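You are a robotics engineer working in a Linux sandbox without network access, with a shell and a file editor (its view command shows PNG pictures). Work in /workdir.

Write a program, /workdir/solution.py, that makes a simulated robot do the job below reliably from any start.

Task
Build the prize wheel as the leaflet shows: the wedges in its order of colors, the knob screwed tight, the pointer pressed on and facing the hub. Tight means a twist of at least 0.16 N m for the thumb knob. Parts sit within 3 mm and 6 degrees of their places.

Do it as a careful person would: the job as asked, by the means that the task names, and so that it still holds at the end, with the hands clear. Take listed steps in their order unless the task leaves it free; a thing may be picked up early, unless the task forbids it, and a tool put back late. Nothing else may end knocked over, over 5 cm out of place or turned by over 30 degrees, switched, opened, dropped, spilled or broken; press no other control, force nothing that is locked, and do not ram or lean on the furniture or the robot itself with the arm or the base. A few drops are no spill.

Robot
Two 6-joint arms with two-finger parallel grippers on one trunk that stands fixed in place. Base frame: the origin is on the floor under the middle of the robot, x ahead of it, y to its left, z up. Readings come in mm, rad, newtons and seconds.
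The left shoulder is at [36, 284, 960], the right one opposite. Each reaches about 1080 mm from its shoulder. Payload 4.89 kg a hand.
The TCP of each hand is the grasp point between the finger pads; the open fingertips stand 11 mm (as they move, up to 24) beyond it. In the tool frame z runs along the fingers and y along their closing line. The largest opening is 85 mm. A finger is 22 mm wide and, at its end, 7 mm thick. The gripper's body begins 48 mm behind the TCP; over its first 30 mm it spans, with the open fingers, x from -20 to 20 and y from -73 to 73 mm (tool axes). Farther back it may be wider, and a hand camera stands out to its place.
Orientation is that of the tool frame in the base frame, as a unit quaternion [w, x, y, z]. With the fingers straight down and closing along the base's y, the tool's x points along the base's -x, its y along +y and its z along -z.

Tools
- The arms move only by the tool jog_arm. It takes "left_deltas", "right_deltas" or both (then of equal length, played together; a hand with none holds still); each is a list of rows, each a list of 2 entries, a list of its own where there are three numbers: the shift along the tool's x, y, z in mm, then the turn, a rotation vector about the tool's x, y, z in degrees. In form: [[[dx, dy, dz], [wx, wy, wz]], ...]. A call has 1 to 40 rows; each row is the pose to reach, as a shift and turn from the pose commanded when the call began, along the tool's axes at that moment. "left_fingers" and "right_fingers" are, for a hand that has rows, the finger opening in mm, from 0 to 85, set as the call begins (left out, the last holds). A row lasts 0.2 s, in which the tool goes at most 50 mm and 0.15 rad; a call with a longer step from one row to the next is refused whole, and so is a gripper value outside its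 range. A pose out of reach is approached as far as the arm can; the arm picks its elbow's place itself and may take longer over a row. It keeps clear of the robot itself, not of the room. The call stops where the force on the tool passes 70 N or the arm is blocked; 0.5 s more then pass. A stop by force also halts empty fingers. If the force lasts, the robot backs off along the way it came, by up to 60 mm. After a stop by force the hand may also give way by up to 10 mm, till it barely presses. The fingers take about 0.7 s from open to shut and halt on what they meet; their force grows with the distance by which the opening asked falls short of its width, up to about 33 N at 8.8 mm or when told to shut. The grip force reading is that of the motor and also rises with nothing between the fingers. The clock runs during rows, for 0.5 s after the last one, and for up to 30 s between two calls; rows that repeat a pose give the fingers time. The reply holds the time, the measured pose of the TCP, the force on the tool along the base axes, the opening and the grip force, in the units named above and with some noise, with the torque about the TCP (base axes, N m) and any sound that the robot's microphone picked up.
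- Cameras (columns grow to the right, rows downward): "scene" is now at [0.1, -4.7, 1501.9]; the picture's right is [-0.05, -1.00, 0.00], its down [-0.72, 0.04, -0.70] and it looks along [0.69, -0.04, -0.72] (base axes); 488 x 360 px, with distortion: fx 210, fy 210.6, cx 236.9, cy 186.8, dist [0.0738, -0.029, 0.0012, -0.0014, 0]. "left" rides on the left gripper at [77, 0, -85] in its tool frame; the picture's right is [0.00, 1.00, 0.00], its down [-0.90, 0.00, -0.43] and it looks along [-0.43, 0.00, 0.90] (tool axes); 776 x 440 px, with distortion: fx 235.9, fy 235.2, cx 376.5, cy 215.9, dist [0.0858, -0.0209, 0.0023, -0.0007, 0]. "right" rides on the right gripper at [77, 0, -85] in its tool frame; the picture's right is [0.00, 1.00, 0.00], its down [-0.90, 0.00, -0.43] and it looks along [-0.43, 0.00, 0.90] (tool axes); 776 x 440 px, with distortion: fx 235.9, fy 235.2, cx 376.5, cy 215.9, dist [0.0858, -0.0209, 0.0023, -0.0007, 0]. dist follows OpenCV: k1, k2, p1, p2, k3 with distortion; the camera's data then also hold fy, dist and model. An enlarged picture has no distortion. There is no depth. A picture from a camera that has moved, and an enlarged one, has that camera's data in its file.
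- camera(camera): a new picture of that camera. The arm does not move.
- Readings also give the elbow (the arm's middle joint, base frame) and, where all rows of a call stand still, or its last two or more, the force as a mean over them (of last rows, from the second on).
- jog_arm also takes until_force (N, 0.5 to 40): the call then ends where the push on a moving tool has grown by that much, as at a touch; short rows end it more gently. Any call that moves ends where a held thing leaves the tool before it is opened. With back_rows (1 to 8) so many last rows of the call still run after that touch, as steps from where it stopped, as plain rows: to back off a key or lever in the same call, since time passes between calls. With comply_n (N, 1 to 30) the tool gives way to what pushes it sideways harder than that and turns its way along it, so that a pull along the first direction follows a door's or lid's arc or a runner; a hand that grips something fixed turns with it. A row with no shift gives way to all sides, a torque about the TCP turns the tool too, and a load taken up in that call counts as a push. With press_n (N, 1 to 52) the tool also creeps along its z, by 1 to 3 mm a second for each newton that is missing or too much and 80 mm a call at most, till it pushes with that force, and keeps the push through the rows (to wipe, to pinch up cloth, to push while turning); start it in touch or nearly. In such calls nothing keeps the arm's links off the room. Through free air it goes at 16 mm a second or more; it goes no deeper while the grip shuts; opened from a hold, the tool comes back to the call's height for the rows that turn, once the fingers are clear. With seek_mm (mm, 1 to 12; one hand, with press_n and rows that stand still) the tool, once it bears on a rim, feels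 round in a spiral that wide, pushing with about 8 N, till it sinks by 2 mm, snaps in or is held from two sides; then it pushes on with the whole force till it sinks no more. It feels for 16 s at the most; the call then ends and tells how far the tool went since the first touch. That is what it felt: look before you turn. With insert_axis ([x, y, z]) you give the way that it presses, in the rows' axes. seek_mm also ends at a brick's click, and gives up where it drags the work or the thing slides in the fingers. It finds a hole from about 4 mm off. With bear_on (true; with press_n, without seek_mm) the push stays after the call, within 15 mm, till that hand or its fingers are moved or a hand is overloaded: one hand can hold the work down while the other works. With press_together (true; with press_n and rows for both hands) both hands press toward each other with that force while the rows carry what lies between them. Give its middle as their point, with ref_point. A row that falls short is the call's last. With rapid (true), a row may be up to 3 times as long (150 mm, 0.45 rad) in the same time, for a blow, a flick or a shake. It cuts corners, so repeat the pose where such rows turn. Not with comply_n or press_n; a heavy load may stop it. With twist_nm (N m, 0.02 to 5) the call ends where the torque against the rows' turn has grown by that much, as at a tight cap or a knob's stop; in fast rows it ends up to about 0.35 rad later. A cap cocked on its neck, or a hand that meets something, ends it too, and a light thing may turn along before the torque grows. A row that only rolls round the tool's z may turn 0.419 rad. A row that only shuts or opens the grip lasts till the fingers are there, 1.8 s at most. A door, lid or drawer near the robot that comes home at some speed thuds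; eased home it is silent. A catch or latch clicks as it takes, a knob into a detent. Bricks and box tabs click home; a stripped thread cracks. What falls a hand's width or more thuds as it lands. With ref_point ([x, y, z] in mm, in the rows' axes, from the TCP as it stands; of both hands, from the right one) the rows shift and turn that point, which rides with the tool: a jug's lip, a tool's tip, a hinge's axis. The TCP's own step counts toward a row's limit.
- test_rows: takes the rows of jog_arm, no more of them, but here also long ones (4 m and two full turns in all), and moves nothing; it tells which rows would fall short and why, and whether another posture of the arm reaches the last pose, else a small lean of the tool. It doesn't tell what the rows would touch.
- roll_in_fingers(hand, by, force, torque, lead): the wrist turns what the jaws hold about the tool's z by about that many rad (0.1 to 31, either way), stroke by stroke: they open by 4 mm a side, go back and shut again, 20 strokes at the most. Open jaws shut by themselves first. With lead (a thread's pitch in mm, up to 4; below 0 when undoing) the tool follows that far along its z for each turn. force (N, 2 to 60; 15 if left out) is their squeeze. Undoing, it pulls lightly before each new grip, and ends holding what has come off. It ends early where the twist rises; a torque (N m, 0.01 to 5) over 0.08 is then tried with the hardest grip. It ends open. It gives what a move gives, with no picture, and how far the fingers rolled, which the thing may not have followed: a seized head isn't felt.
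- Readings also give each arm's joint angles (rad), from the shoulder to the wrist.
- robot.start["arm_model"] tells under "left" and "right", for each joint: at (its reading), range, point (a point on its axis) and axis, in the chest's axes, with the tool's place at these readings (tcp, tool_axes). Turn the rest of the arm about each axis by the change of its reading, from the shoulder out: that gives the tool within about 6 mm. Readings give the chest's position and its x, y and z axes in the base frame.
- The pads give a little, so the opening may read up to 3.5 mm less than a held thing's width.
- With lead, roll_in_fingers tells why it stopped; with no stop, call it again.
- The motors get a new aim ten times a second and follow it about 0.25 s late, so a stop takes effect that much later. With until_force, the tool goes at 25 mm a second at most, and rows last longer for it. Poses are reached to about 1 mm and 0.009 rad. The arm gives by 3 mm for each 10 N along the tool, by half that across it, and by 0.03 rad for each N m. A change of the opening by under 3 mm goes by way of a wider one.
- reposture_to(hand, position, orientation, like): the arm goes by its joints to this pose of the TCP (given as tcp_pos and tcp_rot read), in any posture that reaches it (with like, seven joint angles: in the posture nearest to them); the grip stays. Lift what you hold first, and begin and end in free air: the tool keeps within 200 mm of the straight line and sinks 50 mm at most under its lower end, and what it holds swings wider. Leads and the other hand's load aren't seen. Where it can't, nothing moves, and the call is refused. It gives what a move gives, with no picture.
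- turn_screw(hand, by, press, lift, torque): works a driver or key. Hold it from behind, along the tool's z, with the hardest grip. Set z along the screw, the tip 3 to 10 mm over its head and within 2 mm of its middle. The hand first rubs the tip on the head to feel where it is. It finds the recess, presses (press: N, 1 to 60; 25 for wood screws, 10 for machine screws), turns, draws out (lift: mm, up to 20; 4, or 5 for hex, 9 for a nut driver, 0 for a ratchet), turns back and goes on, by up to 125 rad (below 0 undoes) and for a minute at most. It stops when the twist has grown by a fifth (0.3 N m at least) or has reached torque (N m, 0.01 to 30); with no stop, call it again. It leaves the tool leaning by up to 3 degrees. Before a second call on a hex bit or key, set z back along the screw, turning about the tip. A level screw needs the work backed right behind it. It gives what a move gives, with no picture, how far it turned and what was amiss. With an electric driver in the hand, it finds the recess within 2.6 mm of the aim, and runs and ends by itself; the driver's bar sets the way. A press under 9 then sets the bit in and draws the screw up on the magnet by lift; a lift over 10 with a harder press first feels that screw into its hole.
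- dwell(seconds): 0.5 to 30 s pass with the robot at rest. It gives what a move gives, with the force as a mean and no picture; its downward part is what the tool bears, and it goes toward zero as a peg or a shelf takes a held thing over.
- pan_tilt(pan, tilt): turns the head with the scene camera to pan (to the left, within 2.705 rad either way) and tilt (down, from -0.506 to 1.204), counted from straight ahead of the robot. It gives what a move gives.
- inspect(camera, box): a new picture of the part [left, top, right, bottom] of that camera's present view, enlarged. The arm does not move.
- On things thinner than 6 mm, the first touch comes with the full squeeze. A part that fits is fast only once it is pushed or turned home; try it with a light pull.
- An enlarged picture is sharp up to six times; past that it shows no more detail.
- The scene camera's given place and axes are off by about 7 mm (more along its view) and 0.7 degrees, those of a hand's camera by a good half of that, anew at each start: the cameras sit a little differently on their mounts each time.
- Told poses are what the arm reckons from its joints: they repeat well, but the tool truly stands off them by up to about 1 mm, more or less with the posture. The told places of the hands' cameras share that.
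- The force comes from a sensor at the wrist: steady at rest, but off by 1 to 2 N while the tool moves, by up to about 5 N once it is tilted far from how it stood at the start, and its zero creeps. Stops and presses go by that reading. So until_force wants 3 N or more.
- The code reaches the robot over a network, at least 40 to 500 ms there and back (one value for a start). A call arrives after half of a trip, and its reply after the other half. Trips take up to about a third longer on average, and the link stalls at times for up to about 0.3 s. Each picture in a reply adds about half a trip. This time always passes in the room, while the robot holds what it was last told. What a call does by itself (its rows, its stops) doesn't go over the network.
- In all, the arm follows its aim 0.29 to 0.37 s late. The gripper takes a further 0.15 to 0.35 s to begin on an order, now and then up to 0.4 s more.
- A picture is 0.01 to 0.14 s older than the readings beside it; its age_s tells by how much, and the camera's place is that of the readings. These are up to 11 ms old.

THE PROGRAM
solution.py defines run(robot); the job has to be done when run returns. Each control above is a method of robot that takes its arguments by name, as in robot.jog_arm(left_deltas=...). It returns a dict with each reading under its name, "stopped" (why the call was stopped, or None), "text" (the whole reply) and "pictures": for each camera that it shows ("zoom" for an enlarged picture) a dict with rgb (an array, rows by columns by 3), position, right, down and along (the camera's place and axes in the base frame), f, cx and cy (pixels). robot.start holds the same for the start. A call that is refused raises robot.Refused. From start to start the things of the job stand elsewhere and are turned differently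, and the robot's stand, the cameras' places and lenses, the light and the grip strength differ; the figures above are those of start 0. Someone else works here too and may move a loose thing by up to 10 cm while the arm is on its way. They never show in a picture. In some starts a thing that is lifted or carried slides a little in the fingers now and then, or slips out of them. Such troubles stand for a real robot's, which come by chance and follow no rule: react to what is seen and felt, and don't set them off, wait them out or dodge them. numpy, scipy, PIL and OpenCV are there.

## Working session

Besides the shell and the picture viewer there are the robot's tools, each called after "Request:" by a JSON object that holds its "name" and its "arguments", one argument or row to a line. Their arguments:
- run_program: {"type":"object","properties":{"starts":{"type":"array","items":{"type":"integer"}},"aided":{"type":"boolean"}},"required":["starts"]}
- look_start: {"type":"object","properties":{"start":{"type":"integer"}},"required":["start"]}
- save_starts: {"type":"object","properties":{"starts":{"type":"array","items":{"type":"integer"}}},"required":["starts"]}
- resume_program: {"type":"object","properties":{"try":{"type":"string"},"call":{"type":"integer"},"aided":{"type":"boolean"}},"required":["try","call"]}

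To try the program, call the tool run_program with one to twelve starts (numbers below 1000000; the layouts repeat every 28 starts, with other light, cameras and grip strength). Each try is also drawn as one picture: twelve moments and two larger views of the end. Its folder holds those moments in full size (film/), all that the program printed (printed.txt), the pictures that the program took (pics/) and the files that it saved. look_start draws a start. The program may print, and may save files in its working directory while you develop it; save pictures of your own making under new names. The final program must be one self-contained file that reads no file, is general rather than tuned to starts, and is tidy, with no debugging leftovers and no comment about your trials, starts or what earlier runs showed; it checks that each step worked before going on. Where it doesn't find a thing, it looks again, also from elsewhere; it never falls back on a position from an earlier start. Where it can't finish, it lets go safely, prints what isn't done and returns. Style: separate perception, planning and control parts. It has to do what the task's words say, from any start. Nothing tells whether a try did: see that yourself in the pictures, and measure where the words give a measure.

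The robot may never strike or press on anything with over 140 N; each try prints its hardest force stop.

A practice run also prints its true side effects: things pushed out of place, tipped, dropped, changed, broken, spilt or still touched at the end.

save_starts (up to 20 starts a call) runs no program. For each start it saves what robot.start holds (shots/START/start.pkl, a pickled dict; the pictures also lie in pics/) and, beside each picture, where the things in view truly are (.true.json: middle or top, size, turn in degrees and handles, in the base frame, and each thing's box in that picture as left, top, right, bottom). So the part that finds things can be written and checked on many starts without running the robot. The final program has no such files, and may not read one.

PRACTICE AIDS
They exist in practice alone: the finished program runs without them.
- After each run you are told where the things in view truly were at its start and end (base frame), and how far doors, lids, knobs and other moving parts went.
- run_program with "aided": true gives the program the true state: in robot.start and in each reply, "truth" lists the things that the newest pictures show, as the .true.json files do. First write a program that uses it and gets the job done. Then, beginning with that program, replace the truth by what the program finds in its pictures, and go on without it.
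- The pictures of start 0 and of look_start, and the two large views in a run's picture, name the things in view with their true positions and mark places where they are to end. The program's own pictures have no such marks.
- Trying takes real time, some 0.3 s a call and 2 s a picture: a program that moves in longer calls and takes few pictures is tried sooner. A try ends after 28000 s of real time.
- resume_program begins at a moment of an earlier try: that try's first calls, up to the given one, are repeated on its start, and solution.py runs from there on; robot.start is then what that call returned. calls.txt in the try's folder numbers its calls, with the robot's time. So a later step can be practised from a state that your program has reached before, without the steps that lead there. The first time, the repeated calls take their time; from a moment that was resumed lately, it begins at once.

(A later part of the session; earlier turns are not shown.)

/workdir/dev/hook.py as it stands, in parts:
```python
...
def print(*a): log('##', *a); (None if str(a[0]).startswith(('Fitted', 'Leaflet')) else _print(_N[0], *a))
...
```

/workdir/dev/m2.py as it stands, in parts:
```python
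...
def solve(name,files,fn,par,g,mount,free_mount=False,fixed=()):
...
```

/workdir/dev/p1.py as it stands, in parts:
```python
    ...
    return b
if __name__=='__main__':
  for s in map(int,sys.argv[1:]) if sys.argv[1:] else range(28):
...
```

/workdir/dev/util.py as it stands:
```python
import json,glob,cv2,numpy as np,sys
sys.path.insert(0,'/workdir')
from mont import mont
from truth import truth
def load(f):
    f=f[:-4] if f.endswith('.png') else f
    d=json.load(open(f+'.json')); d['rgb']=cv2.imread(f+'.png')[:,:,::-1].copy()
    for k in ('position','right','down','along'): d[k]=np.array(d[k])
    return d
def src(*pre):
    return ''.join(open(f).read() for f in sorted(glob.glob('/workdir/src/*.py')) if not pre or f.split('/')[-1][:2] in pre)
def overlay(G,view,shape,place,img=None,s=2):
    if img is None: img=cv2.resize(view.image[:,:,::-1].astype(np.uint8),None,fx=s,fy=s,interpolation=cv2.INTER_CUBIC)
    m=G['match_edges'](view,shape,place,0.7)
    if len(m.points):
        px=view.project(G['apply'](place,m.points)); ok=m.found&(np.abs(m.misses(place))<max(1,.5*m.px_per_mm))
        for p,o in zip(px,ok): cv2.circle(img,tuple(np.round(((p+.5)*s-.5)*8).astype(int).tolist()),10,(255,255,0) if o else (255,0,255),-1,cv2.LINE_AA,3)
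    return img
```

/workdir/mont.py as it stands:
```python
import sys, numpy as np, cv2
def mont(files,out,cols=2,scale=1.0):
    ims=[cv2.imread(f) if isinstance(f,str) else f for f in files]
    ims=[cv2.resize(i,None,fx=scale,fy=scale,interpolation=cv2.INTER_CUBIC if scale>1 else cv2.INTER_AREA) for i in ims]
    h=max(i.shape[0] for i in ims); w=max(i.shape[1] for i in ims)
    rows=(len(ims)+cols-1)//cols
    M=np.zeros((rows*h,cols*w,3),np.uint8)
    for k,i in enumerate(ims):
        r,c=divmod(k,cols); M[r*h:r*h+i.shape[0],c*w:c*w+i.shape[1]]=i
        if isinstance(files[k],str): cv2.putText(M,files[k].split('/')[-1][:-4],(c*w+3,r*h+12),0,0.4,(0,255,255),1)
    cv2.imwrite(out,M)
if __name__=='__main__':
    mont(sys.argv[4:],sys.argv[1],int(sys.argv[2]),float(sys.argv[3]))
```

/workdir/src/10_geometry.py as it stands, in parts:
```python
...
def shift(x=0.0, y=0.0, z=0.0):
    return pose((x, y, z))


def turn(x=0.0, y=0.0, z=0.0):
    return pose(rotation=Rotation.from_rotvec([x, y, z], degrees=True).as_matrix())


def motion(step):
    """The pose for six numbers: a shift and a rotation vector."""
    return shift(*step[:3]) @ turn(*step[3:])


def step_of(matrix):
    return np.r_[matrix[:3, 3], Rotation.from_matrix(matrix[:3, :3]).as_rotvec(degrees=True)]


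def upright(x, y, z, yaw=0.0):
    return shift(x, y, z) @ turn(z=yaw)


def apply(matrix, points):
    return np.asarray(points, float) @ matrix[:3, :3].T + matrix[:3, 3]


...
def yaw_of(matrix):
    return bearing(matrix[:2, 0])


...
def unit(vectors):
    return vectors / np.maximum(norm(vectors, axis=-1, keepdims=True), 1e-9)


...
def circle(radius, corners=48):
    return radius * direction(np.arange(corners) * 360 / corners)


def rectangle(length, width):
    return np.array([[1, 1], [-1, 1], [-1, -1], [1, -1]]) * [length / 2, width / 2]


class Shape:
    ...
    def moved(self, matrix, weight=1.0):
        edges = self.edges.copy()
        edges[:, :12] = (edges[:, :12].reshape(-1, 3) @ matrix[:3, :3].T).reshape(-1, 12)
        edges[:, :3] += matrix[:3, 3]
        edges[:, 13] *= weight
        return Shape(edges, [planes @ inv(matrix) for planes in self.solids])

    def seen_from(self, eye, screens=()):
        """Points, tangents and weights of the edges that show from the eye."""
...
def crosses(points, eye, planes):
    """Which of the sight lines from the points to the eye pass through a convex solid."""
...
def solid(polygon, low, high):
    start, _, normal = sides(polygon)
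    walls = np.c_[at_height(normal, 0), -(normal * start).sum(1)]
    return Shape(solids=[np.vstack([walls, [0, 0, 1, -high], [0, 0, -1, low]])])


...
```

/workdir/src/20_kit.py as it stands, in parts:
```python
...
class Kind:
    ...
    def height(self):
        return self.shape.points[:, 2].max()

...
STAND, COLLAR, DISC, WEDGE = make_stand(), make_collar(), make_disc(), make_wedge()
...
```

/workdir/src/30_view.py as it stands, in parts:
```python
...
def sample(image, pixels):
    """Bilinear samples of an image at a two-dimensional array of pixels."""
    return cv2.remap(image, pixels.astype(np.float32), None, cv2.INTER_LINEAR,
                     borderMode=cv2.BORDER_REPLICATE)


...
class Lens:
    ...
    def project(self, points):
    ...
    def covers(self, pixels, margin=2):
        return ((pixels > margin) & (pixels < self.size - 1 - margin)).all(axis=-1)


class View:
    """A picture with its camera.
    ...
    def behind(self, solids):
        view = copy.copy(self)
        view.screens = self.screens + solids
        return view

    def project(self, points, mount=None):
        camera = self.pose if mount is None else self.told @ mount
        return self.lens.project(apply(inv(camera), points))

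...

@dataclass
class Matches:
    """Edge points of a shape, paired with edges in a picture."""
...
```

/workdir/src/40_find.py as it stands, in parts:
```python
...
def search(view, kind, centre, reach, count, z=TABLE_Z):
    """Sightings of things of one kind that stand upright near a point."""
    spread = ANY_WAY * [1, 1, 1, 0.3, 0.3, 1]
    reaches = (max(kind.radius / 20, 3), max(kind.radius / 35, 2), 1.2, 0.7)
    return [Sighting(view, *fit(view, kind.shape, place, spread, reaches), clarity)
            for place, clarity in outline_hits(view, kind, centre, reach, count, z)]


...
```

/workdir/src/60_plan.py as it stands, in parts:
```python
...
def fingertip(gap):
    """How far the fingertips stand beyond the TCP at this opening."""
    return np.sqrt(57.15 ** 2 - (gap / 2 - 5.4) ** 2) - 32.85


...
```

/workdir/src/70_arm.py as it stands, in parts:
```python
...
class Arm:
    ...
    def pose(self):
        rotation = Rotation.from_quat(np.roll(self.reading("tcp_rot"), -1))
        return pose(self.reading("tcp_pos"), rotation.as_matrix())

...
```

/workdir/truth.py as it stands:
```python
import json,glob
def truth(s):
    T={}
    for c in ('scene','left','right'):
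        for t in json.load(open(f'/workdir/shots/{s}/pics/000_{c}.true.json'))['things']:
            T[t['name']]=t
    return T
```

View /tmp/m.png

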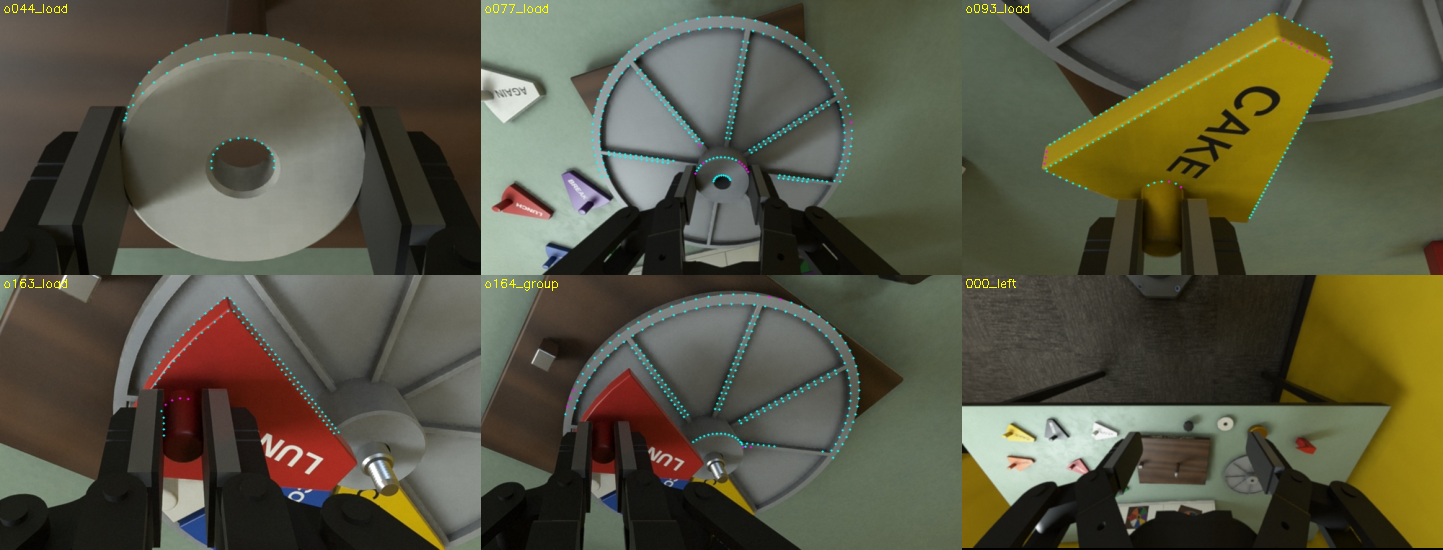

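```bash
cd /workdir/dev && cat > h1.py <<'E'
from util import *
exec(src('10','20','30','60'))
def hand_solids(gap):
    half, tip = gap / 2, fingertip(gap)
    finger = np.array([[0, -40], [17, -40], [17, -20], [9, 1], [0, 1]]) + [half, tip]
    links = np.array([[3, -80], [75, -80], [half + 34, tip - 44], [half + 3, tip - 38]])
    side = (solid(finger, -12.5, 12.5) + solid(links, -20, 20)).moved(pose(rotation=np.roll(np.eye(3), 1, axis=0)))
    return (side + side.moved(turn(z=180)) + solid(rectangle(62, 90), -120, -68)).solids
d='/workdir/runs/010_start24/'
out=[]
import re
for f,gap in (('000_left',85),('040_zoom',66),('047_zoom',48.3),('056_zoom',56),('062_zoom',40),('166_zoom',12)):
    if f=='166_zoom': f=sorted(x for x in glob.glob(d+'pics/1[67]*_zoom.png'))[int(sys.argv[1])].split('/')[-1][:-4]
    v=View(load(d+'pics/'+f))
    br=pose([77,0,-85],np.column_stack([[0,1,0],[-.902,0,-.432],[-.432,0,.902]]))
    h,w=v.image.shape[:2]; px=np.stack(np.meshgrid(np.arange(w),np.arange(h)),-1).reshape(-1,1,2).astype(np.float32)
    K=np.array([[v.lens.focal[0],0,v.lens.centre[0]],[0,v.lens.focal[1],v.lens.centre[1]],[0,0,1]])
    r=cv2.undistortPoints(px,K,np.array(v.lens.dist,float))[:,0]
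    C=br@motion([0.17, 3.13, -2.09, 0.33, 0.22, -0.34] if gap>12 else [1.31, 1.14, -10.56, 0.04, -0.6, 1.06])
    P=apply(C,np.c_[r,np.ones(len(r))]*500); m=np.zeros(len(P),bool)
    for pl in hand_solids(gap): m|=crosses(P,C[:3,3],pl)
    img=np.clip(v.image[:,:,::-1]*1.6,0,255).astype(np.uint8).copy(); cs,_=cv2.findContours(m.reshape(h,w).astype(np.uint8),cv2.RETR_LIST,cv2.CHAIN_APPROX_NONE); cv2.drawContours(img,cs,-1,(0,255,255),1); out.append(img)
mont(out,'/tmp/m.png',3,.62)
E
grep -n inspect ../runs/010_start24/calls.txt | sed -n '20,28p' | cut -c1-150; ls ../runs/010_start24/pics/*zoom.png | sed -n '20,28p'; python3 h1.py 3
```

```text
34:34 76.0 s inspect
35:35 97.9 s inspect
36:36 98.2 s inspect
38:38 102.0 s inspect
44:44 111.8 s inspect
45:45 112.0 s inspect
50:50 122.1 s inspect
52:52 126.2 s inspect
58:58 136.6 s inspect
../runs/010_start24/pics/042_zoom.png
../runs/010_start24/pics/043_zoom.png
../runs/010_start24/pics/045_zoom.png
../runs/010_start24/pics/047_zoom.png
../runs/010_start24/pics/055_zoom.png
../runs/010_start24/pics/056_zoom.png
../runs/010_start24/pics/062_zoom.png
../runs/010_start24/pics/065_zoom.png
../runs/010_start24/pics/072_zoom.png
```

View /tmp/m.png

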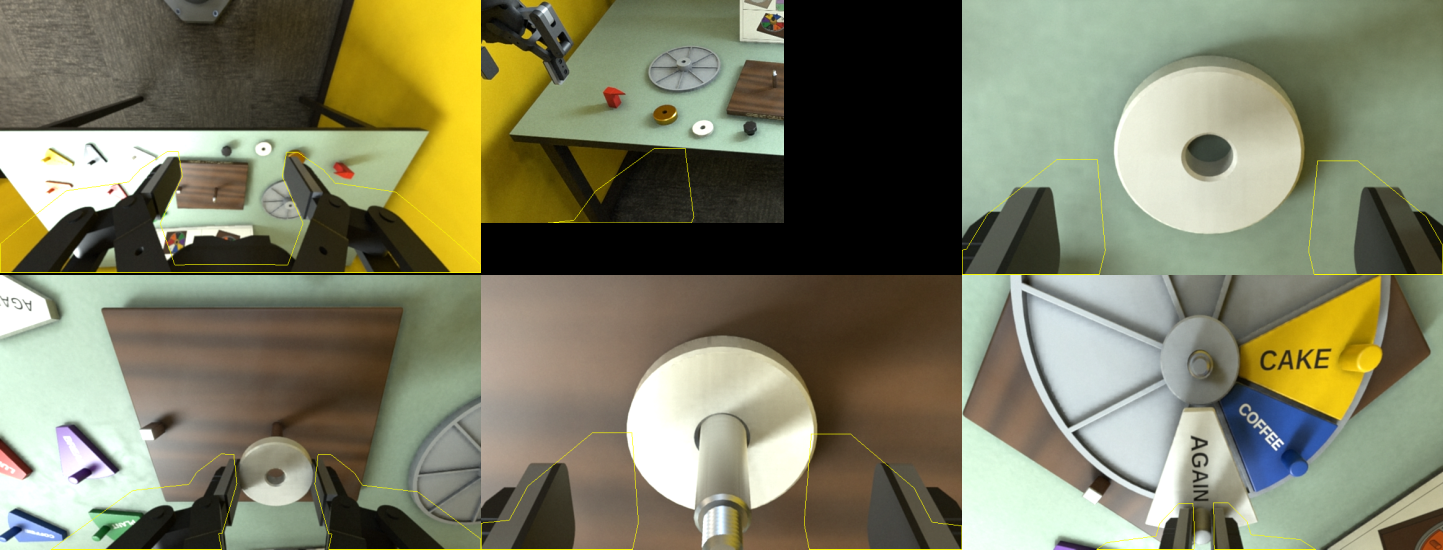

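```bash
cd /workdir/dev && cat > old.py <<'E'
"""cases from the logs of runs/010_*"""
from util import *
import re,pickle
def nums(s): return np.array([float(x) for x in s.split()])
def cases(G,s):
    d='/workdir/runs/010_start%d/'%s
    calls=[int(l.split()[0]) for l in open(d+'calls.txt') if 'inspect' in l]
    pic=dict(zip(calls,sorted(glob.glob(d+'pics/*_zoom.png'))))
    st=sorted(glob.glob(d+'state*.pkl')); st=[pickle.load(open(f,'rb')) for f in st]
    side=gap=plan=None; out=[]
    for l in open(d+'log.txt'):
        m=re.match(r'  \d+ \d+s ([lr]) .* g ([\d.]+)',l)
        if m: side={'l':'left','r':'right'}[m[1]]; gap=float(m[2]); continue
        if l.startswith('plan'): plan=l
        m=re.match(r'(\d+) (sight|load|group) ',l)
        if m:
            n=int(m[1]); S=[x for x in st if x['n']<n]
            out.append(dict(s=s,n=n,what=m[2],f=pic[n],side=side,gap=gap,line=l,plan=plan,state=S[-1] if S else None,mount=S[-1]['eyes'][side]['mount'] if S else np.eye(4),bracket=st[0]['eyes'][side]['bracket'] if st else None))
    return out
E
cat > h1.py <<'E'
from old import *
exec(src('10','20','30','60'))
def hand_solids(gap):
    half, tip = gap / 2, fingertip(gap)
    finger = np.array([[0, -40], [19, -40], [17, -17], [9, 1], [0, 1]]) + [half, tip]
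    links = np.array([[3, -80], [72, -72], [half + 24, tip - 42], [half + 3, tip - 38]])
    side = (solid(finger, -12, 12) + solid(links, -20, 20)).moved(pose(rotation=np.roll(np.eye(3), 1, axis=0)))
    return (side + side.moved(turn(z=180)) + solid(rectangle(74, 60), -120, -68)).solids
out=[]
for c in cases(globals(),24):
    if c['n'] not in (10,45,77,93,163,164): continue
    v=View(load(c['f'])); gap=c['gap']
    h,w=v.image.shape[:2]; px=np.stack(np.meshgrid(np.arange(w),np.arange(h)),-1).reshape(-1,1,2).astype(np.float32)
    K=np.array([[v.lens.focal[0],0,v.lens.centre[0]],[0,v.lens.focal[1],v.lens.centre[1]],[0,0,1]])
    r=cv2.undistortPoints(px,K,np.array(v.lens.dist,float))[:,0]
    C=c['bracket']@(c['mount'] if c['n']>10 else motion([0.17, 3.13, -2.09, 0.33, 0.22, -0.34]))
    P=apply(C,np.c_[r,np.ones(len(r))]*500); m=np.zeros(len(P),bool)
    for pl in hand_solids(gap): m|=crosses(P,C[:3,3],pl)
    img=np.clip(v.image[:,:,::-1]*1.6,0,255).astype(np.uint8).copy(); cs,_=cv2.findContours(m.reshape(h,w).astype(np.uint8),cv2.RETR_LIST,cv2.CHAIN_APPROX_NONE); cv2.drawContours(img,cs,-1,(0,255,255),1); out.append(img)
mont(out,'/tmp/m.png',3,.62)
E
python3 h1.py
```

```text
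(no output)
```

View /tmp/m.png

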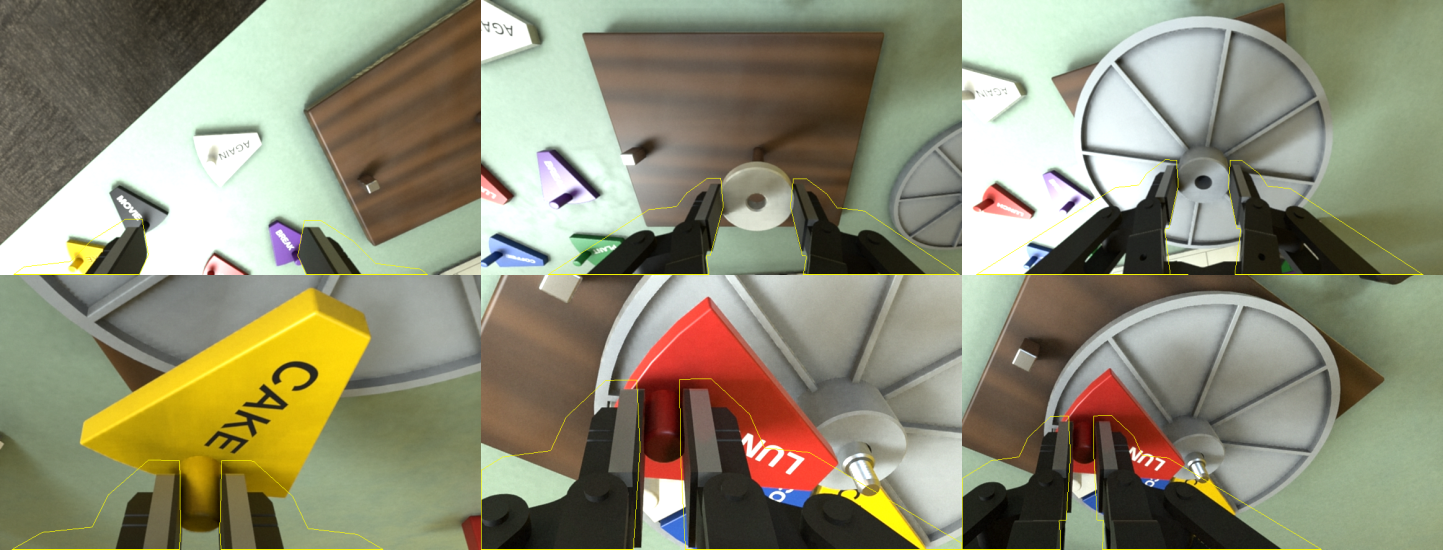

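```bash
cd /workdir && cp -r src /workdir/dev/src_v1 && python3 - <<'E'
s=open('src/30_view.py').read()
i=s.index('@dataclass\nclass Matches')
s=s[:i].rstrip('\n')+'''

    def edges_across(self, pixels, along, span, count):
        """The offsets and strengths (0 to 1) of the best edges that run beside each of the pixels."""
        normals = along[:, ::-1] * [1, -1]
        offsets = np.arange(-np.ceil(span) - 1, np.ceil(span) + 2)
        line = pixels[:, None] + offsets[:, None] * normals[:, None]
        slope_x, slope_y = (sum(sample(slope, line + k * along[:, None]) for k in (-2, 0, 2)) / 3
                            for slope in self.slopes)
        across, lengthwise = (norm(slope_x * way[:, None, :1] + slope_y * way[:, None, 1:], axis=2)
                              for way in (normals, along))
        before, middle, after = across[:, :-2], across[:, 1:-1], across[:, 2:]
        peaks = middle * ((middle >= before) & (middle > after) & (middle > 2 * lengthwise[:, 1:-1]))
        offsets = offsets[1:-1] + (after - before) / np.maximum(4 * middle - 2 * (before + after), 1e-6)
        best = np.argsort(-peaks, axis=1)[:, :count]
        offsets, peaks = (np.take_along_axis(array, best, 1) for array in (offsets, peaks))
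        return np.float32(offsets), np.float32(peaks ** 1.5 / (peaks ** 1.5 + (2 * self.grain) ** 1.5))


class Matches:
    """The edge points of a shape that show at a pose, with the picture's edges within reach mm."""

    def __init__(self, view, shape, place, reach):
        eye = apply(inv(place), view.pose[:3, 3])
        points, tangents, weights = shape.seen_from(eye, [planes @ place for planes in view.screens])
        inside = view.lens.covers(view.project(apply(place, points)), 4)
        self.view, self.points = view, points[inside]
        self.weights = weights[inside] / max(weights[inside].sum(), len(shape.points) / 8)
        self.pixels = view.project(apply(place, self.points))
        along = unit(view.project(apply(place, self.points + 0.1 * tangents[inside])) - self.pixels)
        self.normals = along[:, ::-1] * [1, -1]
        px_per_mm = view.lens.focal[0] / norm(eye)
        self.tolerance = np.hypot(0.7, 0.3 * px_per_mm)
        self.span = max(reach * px_per_mm, 3 * self.tolerance)
        self.offsets, self.strengths = view.edges_across(self.pixels, along, self.span, 3 + int(reach / 2))

    def shifts(self, place, mount=None):
        """How far the points move across their edges, in pixels, for another pose or mount."""
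        pixels = self.view.project(apply(place, self.points), mount)
        return ((pixels - self.pixels) * self.normals).sum(1)

    def pair(self, shifts, tolerance):
        """For shifted points: the way to the edge that suits each best, and its share of support."""
        misses = self.offsets - np.float32(shifts)[..., None]
        agreement = self.strengths / (1 + (misses / np.float32(2 * tolerance)) ** 2) ** 2
        best = agreement.argmax(-1)[..., None]
        misses, agreement = (np.take_along_axis(array, best, -1)[..., 0] for array in (misses, agreement))
        return misses, agreement * self.weights

    def support(self, shifts):
        """The share of the shape's edges that the picture confirms."""
        return self.pair(shifts, self.tolerance)[1].sum(-1)


EVIDENCE = 60       # what full support weighs against a pose's distance from the guess
SCATTER = np.vstack([np.zeros(6), np.random.default_rng(0).normal(size=(149, 6))])


@dataclass(eq=False)
class Sighting:
    view: View
    place: np.ndarray
    support: float
    clarity: float = 1.0

    @property
    def merit(self):
        return self.support * self.clarity

    def standing_at(self, z, kind):
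        """The place, slid along the line of sight till it stands upright at that height."""
        middle = kind.plan.points.mean(0)
        eye, seen = self.view.pose[:3, 3], apply(self.place, middle)
        point = eye + (seen - eye) * (z + middle[2] - eye[2]) / (seen[2] - eye[2])
        return upright(*point, yaw_of(self.place)) @ shift(*-middle)


def fit(view, shape, guess, spread, tries=len(SCATTER)):
    """The pose near the guess at which the shape's edges meet those in the view best.

    spread tells how far the guess may be off, along and about the shape's own axes.
    """
    def place_for(values):
        return guess @ motion(values * spread)

    def climb(starts, reach):
        """From each start up to the nearest peak; gives the distinct peaks, the best first."""
        matches, values = Matches(view, shape, place_for(starts[0]), reach), starts
        slope = 100 * np.array([matches.shifts(place_for(starts[0] + step)) for step in np.eye(6) / 100])
        for tolerance in np.geomspace(matches.span / 5, matches.tolerance / 2, 7).clip(matches.tolerance):
            misses, shares = matches.pair((values - starts[0]) @ slope, tolerance)
            pull = shares * EVIDENCE / tolerance ** 2
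            stiffness = (pull[:, None] * slope) @ slope.T + np.eye(6)
            values = values + np.linalg.solve(stiffness, ((pull * misses) @ slope.T - values)[..., None])[..., 0]
        shifts = (values - starts[0]) @ slope
        supports, peaks = matches.support(shifts), []
        scores = supports - (values ** 2).sum(1) / (2 * EVIDENCE)
        for k in np.argsort(-scores):
            if all(np.abs(shifts[k] - shifts[other]) @ matches.weights > tolerance for other in peaks[:4]):
                peaks.append(k)
        return [(scores[k], supports[k], values[k]) for k in peaks[:4]]

    def polish(peak):
        for reach in (2, 1):
            peak = climb(peak[2][None], reach)[0]
        return peak

    peaks = climb(SCATTER[:tries], 2 + 2 * max(spread[:2]))
    _, support, values = max(map(polish, peaks[:1 + tries // 40]), key=lambda peak: peak[0])
    return Sighting(view, place_for(values), support)


'''
s=s.replace('''    return cv2.remap(image''','''    if pixels.size == 0:
        return np.zeros(pixels.shape[:2] + image.shape[2:], np.float32)
    return cv2.remap(image''')
open('src/30_view.py','w').write(s)
E
cd dev && cat > f1.py <<'E'
from old import *
import time
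exec(src('10','20','30','60'))
np.set_printoptions(precision=1,suppress=True,linewidth=200)
def hand_solids(gap):
    half, tip = gap / 2, fingertip(gap)
    finger = np.array([[0, -40], [18, -40], [14, -17], [9, 0], [0, 0]]) + [half, tip]
    links = np.array([[3, -80], [72, -72], [half + 24, tip - 42], [half + 3, tip - 38]])
    side = (solid(finger, -12, 12) + solid(links, -20, 20)).moved(pose(rotation=np.roll(np.eye(3), 1, axis=0)))
    return (side + side.moved(turn(z=180)) + solid(rectangle(74, 60), -120, -68))
KINDS={'wedge':WEDGE,'collar':COLLAR,'disc':DISC,'stand':STAND}
def draw(v,shape,place,txt=''):
    img=np.ascontiguousarray(v.image[:,:,::-1]).astype(np.uint8); m=Matches(v,shape,place,1)
    a=m.pair(np.zeros(len(m.points)),m.tolerance)[1]/m.weights
    for p,o in zip(m.pixels,a): cv2.circle(img,tuple(np.round(p*8).astype(int).tolist()),12,(255,255,0) if o>.5 else (255,0,255),-1,cv2.LINE_AA,3)
    cv2.putText(img,txt,(4,20),0,.7,(0,255,255),2); return img
def view_of(c):
    v=View(load(c['f']),c['mount']); br=c['bracket'] if c['bracket'] is not None else pose([77,0,-85],Rotation.from_matrix(np.column_stack([[0,1,0],[-.902,0,-.432],[-.432,0,.902]])).as_matrix())
    tool=v.told@inv(br); return v.behind(hand_solids(c['gap']).moved(tool).solids),tool
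if __name__=='__main__':
  out=[]
  for s in map(int,sys.argv[1].split(',')):
    for c in cases(globals(),s):
        if c['what']!='sight' or (s==0 and c['n']>40): continue
        l=c['line']; name=re.match(r'\d+ sight ([a-z ]+?) (\[|NONE)',l)[1]; kind=KINDS[name.split()[-1]]
        m=re.search(r'\[([^\]]+)\] y([-\d.]+) t([\d.]+)',l); P=upright(*nums(m[1]),float(m[2])); err=nums(re.search(r'err \[([^\]]+)\]',l)[1]); tilt=re.search(r'tilt (\S+)',l)[1]
        T=P@inv(motion(err*[1,1,1,0,0,1]))
        if len(sys.argv)>2 and 'NONE' not in l and norm(err)<4: continue
        v,tool=view_of(c)
        if c['state']:
            v=v.behind([pl@inv(p[0]) for n,p in c['state']['parts'].items() if (p[1] or n=='stand') and n!=name for pl in KINDS[n.split()[-1]].shape.solids])
        g=T@motion([2,-2,0,0,0,1]); t=time.time()
        r=fit(v,kind.shape,g,np.array([4,4,6,3,3,3*bool(kind.period)])); t=time.time()-t
        z=740 if T[2,3]<745 else {WEDGE:776,COLLAR:760,DISC:770}[kind]
        q=fit(v,kind.shape,r.standing_at(z,kind),np.array([1.5,1.5,0,0,0,2*bool(kind.period)]),40)
        print(s,c['n'],name[:6],'z%.0f t%s'%(T[2,3],tilt),'old',err if 'NONE' not in l else None,'new',step_of(inv(T)@r.place),'%.2f'%r.support,'lev',step_of(inv(T)@q.place)[[0,1,5]],'%.2f %.2fs'%(q.support,t))
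        out.append(draw(v,kind.shape,r.place,'%d %d'%(s,c['n'])))
  mont(out[:20],'/tmp/m.png',4,.5)
E
python3 f1.py 0,6,11,24 bad
```

```text
0 10 disc z740 t0 old None new [ 2.4  1.6 -9.3  0.7 -0.3  0.1] 0.91 lev [0.8 3.5 0. ] 0.65 0.06s
0 19 disc z740 t0 old None new [ 2.7  1.6 -9.1  0.7 -0.3  0.1] 0.91 lev [1.1 3.5 0. ] 0.64 0.06s
0 28 disc z740 t0 old [ 2.8  6.  -3.2  0.   0.   0. ] new [ 2.4  1.4 -9.1  0.7 -0.3  0.1] 0.91 lev [0.9 3.2 0. ] 0.64 0.06s
0 32 disc z740 t0 old [ 0.9  3.4 -8.7  0.   0.  -0. ] new [ 0.9  3.4 -9.1  0.6 -0.2  0. ] 0.91 lev [ 0.3  4.2 -0. ] 0.64 0.06s
0 34 disc z740 t0 old None new [ 0.5 -0.1 -9.3  0.  -0.5 -2.2] 0.61 lev [3.9 2.1 0. ] 0.61 0.06s
6 14 purple z740 t0 old [-4.1 -0.2 -3.1  1.2  2.8 -0.4] new [-3.9 -0.3 -2.3  0.1  1.7 -0.3] 0.87 lev [-3.5 -0.3 -0.2] 0.77 0.03s
6 22 white  z740 t0 old [-4.1  1.9  0.   0.   0.  -0.2] new [-4.9  1.5 -2.2 -1.5  1.1 -0.2] 0.88 lev [-4.1  1.9 -0.3] 0.86 0.03s
6 24 white  z740 t0 old [-2.3 -5.8 -1.   0.   0.  -0.4] new [-2.2 -6.1 -1.5 -0.9  0.3 -0.5] 0.94 lev [-2.4 -5.4 -0.4] 0.85 0.03s
6 26 white  z740 t0 old [-3.7  1.6 -1.6  0.   0.  -0.3] new [-3.8  1.7 -1.9  0.4  0.7 -0.3] 0.95 lev [-3.3  1.6 -0.3] 0.80 0.03s
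6 28 white  z740 t0 old [ 3.6  3.   0.   0.   0.  -0.3] new [ 3.4  3.5 -1.1  0.3  0.  -0.4] 0.94 lev [ 3.6  3.  -0.3] 0.87 0.03s
6 30 white  z740 t0 old [-3.8  1.6  0.   0.   0.  -0.4] new [-3.4  1.7  0.1 -0.1  0.3 -0.4] 0.91 lev [-3.8  1.6 -0.4] 0.90 0.03s
6 50 collar z740 t0 old [-0.2 -1.5  0.  -5.   2.5  0.1] new [ 0.2 -0.7  1.1 -0.5 -0.3  1. ] 1.00 lev [ 0.3 -0.7  1. ] 0.86 0.02s
11 10 white  z740 t0 old [ 0.6 -1.2 -5.7  0.   0.   0.2] new [ 0.4 -1.7 -6.8 -1.8 -0.4  0.5] 0.85 lev [3.1 0.5 0.5] 0.58 0.03s
11 12 white  z740 t0 old [ 1.4  1.1 -6.6  0.   0.   0.2] new [ 1.4  1.2 -6.5  0.6 -0.8  0.3] 0.95 lev [1.5 2.2 0.2] 0.70 0.03s
11 14 white  z740 t0 old [ 0.6 -0.2 -6.8  0.   0.   0.2] new [ 0.6 -0.2 -6.7 -0.8 -0.4  0.4] 0.91 lev [3.5 1.5 0.1] 0.60 0.03s
11 16 white  z740 t0 old [-2.3  0.3 -6.4  0.   0.   0.2] new [-2.2  0.3 -6.3 -0.5  0.1  0.3] 0.94 lev [ 2.8 -0.7  0.2] 0.67 0.03s
11 18 white  z740 t0 old [-1.1 -4.2 -6.1  0.   0.   0.2] new [-0.9 -3.9 -5.7  0.  -0.3  0.4] 0.94 lev [4.6 1.6 0.2] 0.66 0.03s
11 125 collar z740 t0 old None new [-0.4 -0.  -1.1  0.4  0.   1. ] 0.26 lev [-1.  -0.4  1. ] 0.26 0.02s
11 212 blue w z740 t0 old [ 1.3  2.3 -2.4  3.9  3.1  0.6] new [ 0.9  2.  -1.4  1.2 -0.1 -0.2] 0.85 lev [ 1.2  1.5 -0.2] 0.82 0.04s
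11 260 blue w z740 t0 old [-2.2  0.2 -2.6 -2.7  0.9  0.1] new [-1.6  0.5 -0.9 -0.1  0.4 -0.2] 0.84 lev [-1.2  0.7 -0.2] 0.83 0.03s
24 18 white  z740 t0 old [ 0.1  1.9 -3.5  0.   0.   0.4] new [ 0.1  1.9 -3.5  0.  -0.3  0.1] 0.93 lev [ 0.1 -1.3  0.4] 0.67 0.03s
24 22 yellow z740 t0 old [ -3.5   2.9 -10.    0.    0.    0.3] new [ -3.5   3.1 -10.3   1.5  -0.2   0.2] 0.90 lev [0.5 0.4 0.3] 0.59 0.03s
24 24 yellow z740 t0 old [-3.  -2.7 -9.7  0.   0.   0.4] new [ -3.3  -2.8 -10.5  -0.7   0.6   0.5] 0.92 lev [1.6 1.2 0.3] 0.61 0.03s
24 26 yellow z740 t0 old [ -1.5  -0.2 -10.4   0.    0.    0.4] new [ -1.5  -0.1 -10.7   1.6   0.1   0.3] 0.96 lev [ 3.2 -1.1  0.4] 0.62 0.03s
24 28 yellow z740 t0 old [  2.1   2.6 -10.3   0.    0.    0.4] new [  2.1   2.6 -10.4   0.3   0.1   0.5] 0.94 lev [-2.6  0.   0.3] 0.57 0.03s
24 30 yellow z740 t0 old [-5.4  5.6 -7.8  0.   0.   0.4] new [-5.4  5.6 -7.8  0.2  0.   0.4] 0.93 lev [ 3.2 -1.   0.3] 0.66 0.03s
24 196 red we z740 t0 old [-2.6  2.  -3.5  1.9  1.4 -0.6] new [-1.2  0.4 -0.1 -0.1  0.1 -0.8] 0.88 lev [-1.1  0.4 -0.9] 0.88 0.04s
24 202 red we z740 t0 old [-1.8  2.5 -4.6  3.3  2.8 -0.2] new [-1.6  2.3 -3.9  2.6  2.5 -0.3] 0.89 lev [-0.9  1.1 -0.7] 0.80 0.04s
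24 222 red we z776 t0 old [-6.1  3.2 12.1 -3.1  2.3  0.3] new [-0.3  0.5  0.  -0.   0.8  0.2] 0.93 lev [-0.2  0.5  0.2] 0.91 0.03s
24 245 red we z776 t0 old [-2.5  2.4  3.5 -0.1  0.2  1.1] new [-0.6  1.5  0.1 -0.   0.9  0.9] 0.90 lev [-0.4  1.5  0.9] 0.88 0.03s
24 253 red we z776 t0 old [-2.2  2.3  3.2  0.   0.   1. ] new [-0.4  1.4 -0.1 -0.   0.9  0.9] 0.91 lev [-0.3  1.4  0.8] 0.88 0.03s
24 255 red we z776 t0 old [-2.4  2.6  3.2  0.   0.   1. ] new [-0.5  1.7 -0.3 -0.1  0.9  0.8] 0.91 lev [-0.5  1.7  0.8] 0.89 0.03s
24 299 black  z740 t0 old [-3.1  6.  16.6 -4.6 -2.9 -0.2] new [ 0.8  0.3 -0.6  0.3  0.3 -0.8] 0.79 lev [ 0.8  0.5 -0.8] 0.80 0.04s
24 304 black  z740 t0 old None new [ 3.4  0.1 -2.4 -0.6 -2.2  0.7] 0.90 lev [ 0.7 -0.2  0.4] 0.84 0.03s
24 344 black  z740 t0 old [ 4.6 -3.4 18.9 -4.3  0.   1.1] new [ 1.  -0.4  3.2 -1.6  1.1  1.1] 0.63 lev [-0.8 -0.1  0.7] 0.63 0.04s
24 377 black  z740 t0 old [-4.4 -0.6  4.5  0.   0.   0.5] new [ 0.3 -0.2 -1.4  0.2  0.2  0.8] 0.83 lev [-0.9  0.3  0.7] 0.80 0.04s
24 384 black  z740 t0 old [ 0.  -0.2 -0.  -3.6  1.4  1.1] new [-0.5 -0.3 -0.9 -3.3  1.7  1.2] 0.78 lev [-0.6 -0.1  1.1] 0.76 0.04s
24 398 black  z776 t0 old [-4.8  0.1  6.6  0.2  2.  -0.2] new [-2.  -0.3  1.2 -0.4  0.5  0.2] 0.91 lev [-1.4 -0.8  0.4] 0.84 0.04s
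24 404 black  z776 t0 old [10.5 -2.4 27.   0.   0.   0.4] new [ 0.8 -2.   2.7 -2.1 -0.7  0.6] 0.81 lev [-0.1 -1.7  0.4] 0.78 0.03s
24 406 black  z776 t0 old None new [-0.2  0.1 -3.1 -0.3  0.3  0.5] 0.89 lev [-1.6 -0.2  0.3] 0.85 0.04s
```

```bash
cd /workdir/dev && python3 - <<'E'
s=open('f1.py').read()
s=s.replace("if len(sys.argv)>2 and 'NONE' not in l and norm(err)<4: continue","if len(sys.argv)>2 and ('%d/%d'%(s,c['n']) not in sys.argv[2:] if '/' in sys.argv[2] else 'NONE' not in l and norm(err)<4): continue")
open('f1.py','w').write(s)
E
python3 f1.py 0,11,24 0/34 24/202 24/304 24/344 24/384 24/404 24/406 11/125 11/212 >/dev/null
```

```text
(no output)
```

View /tmp/m.png

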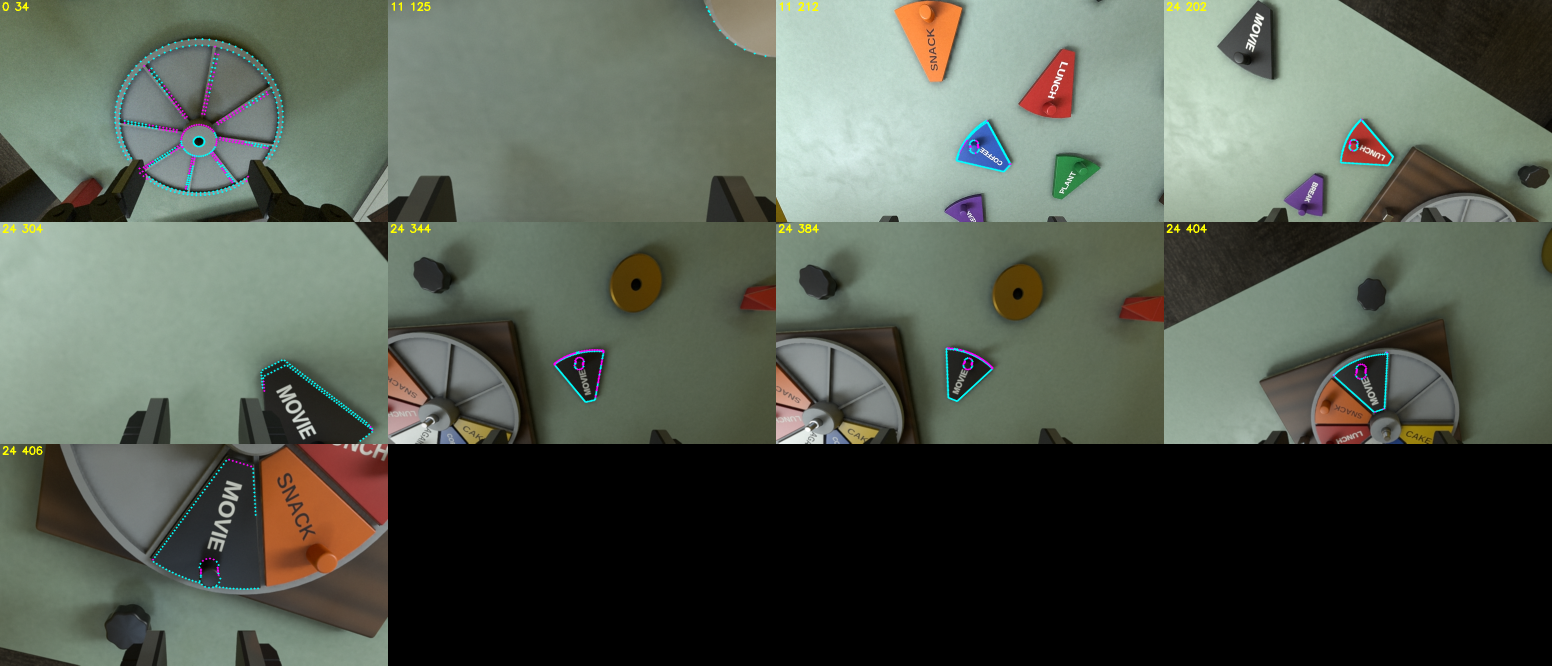

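```bash
cd /workdir/dev && cat > f2.py <<'E'
from f1 import *
c=[c for c in cases(globals(),0) if c['n']==34][0]; v,tool=view_of(c); print(c['line'])
T=upright(779,229,740,44)
for g in ([0,0,-9,0,0,0],[2,-2,0,0,0,1],[-3,3,-9,0,0,0],[0,0,0,0,0,0]):
  for tr in (1,150):
    r=fit(v,DISC.shape,T@motion(g),np.array([4,4,6,1.5,1.5,3]),tr); print(g,tr,step_of(inv(T)@r.place),'%.2f'%r.support)
cv2.imwrite('/tmp/m.png',cv2.resize(draw(v,DISC.shape,r.place)[50:420,200:600],None,fx=2,fy=2)); print(v.grain)
E
python3 f2.py
```

```text
34 sight disc NONE 0.4s [776.4 232.2 740. ] y44.0 t0.0 err [ 0.4  4.1  0.   0.   0.  -0. ] tilt 0

[0, 0, -9, 0, 0, 0] 1 [ 0.5 -0.2 -9.2  0.2 -0.5  0.1] 0.85
[0, 0, -9, 0, 0, 0] 150 [ 0.5 -0.2 -9.2  0.2 -0.5  0.1] 0.85
[2, -2, 0, 0, 0, 1] 1 [ 1.3 -1.9 -3.8  0.1 -0.6  0. ] 0.46
[2, -2, 0, 0, 0, 1] 150 [ 0.5 -0.2 -9.2  0.2 -0.5  0.1] 0.85
[-3, 3, -9, 0, 0, 0] 1 [ -1.5   3.  -10.    0.9   0.8  -0.4] 0.48
[-3, 3, -9, 0, 0, 0] 150 [ 0.5 -0.2 -9.2  0.2 -0.5  0.1] 0.85
[0, 0, 0, 0, 0, 0] 1 [-0.5  0.  -3.9  0.4 -0.9  0.1] 0.44
[0, 0, 0, 0, 0, 0] 150 [ 0.5 -0.2 -9.2  0.2 -0.5  0.1] 0.85
1.2906732559204102
```

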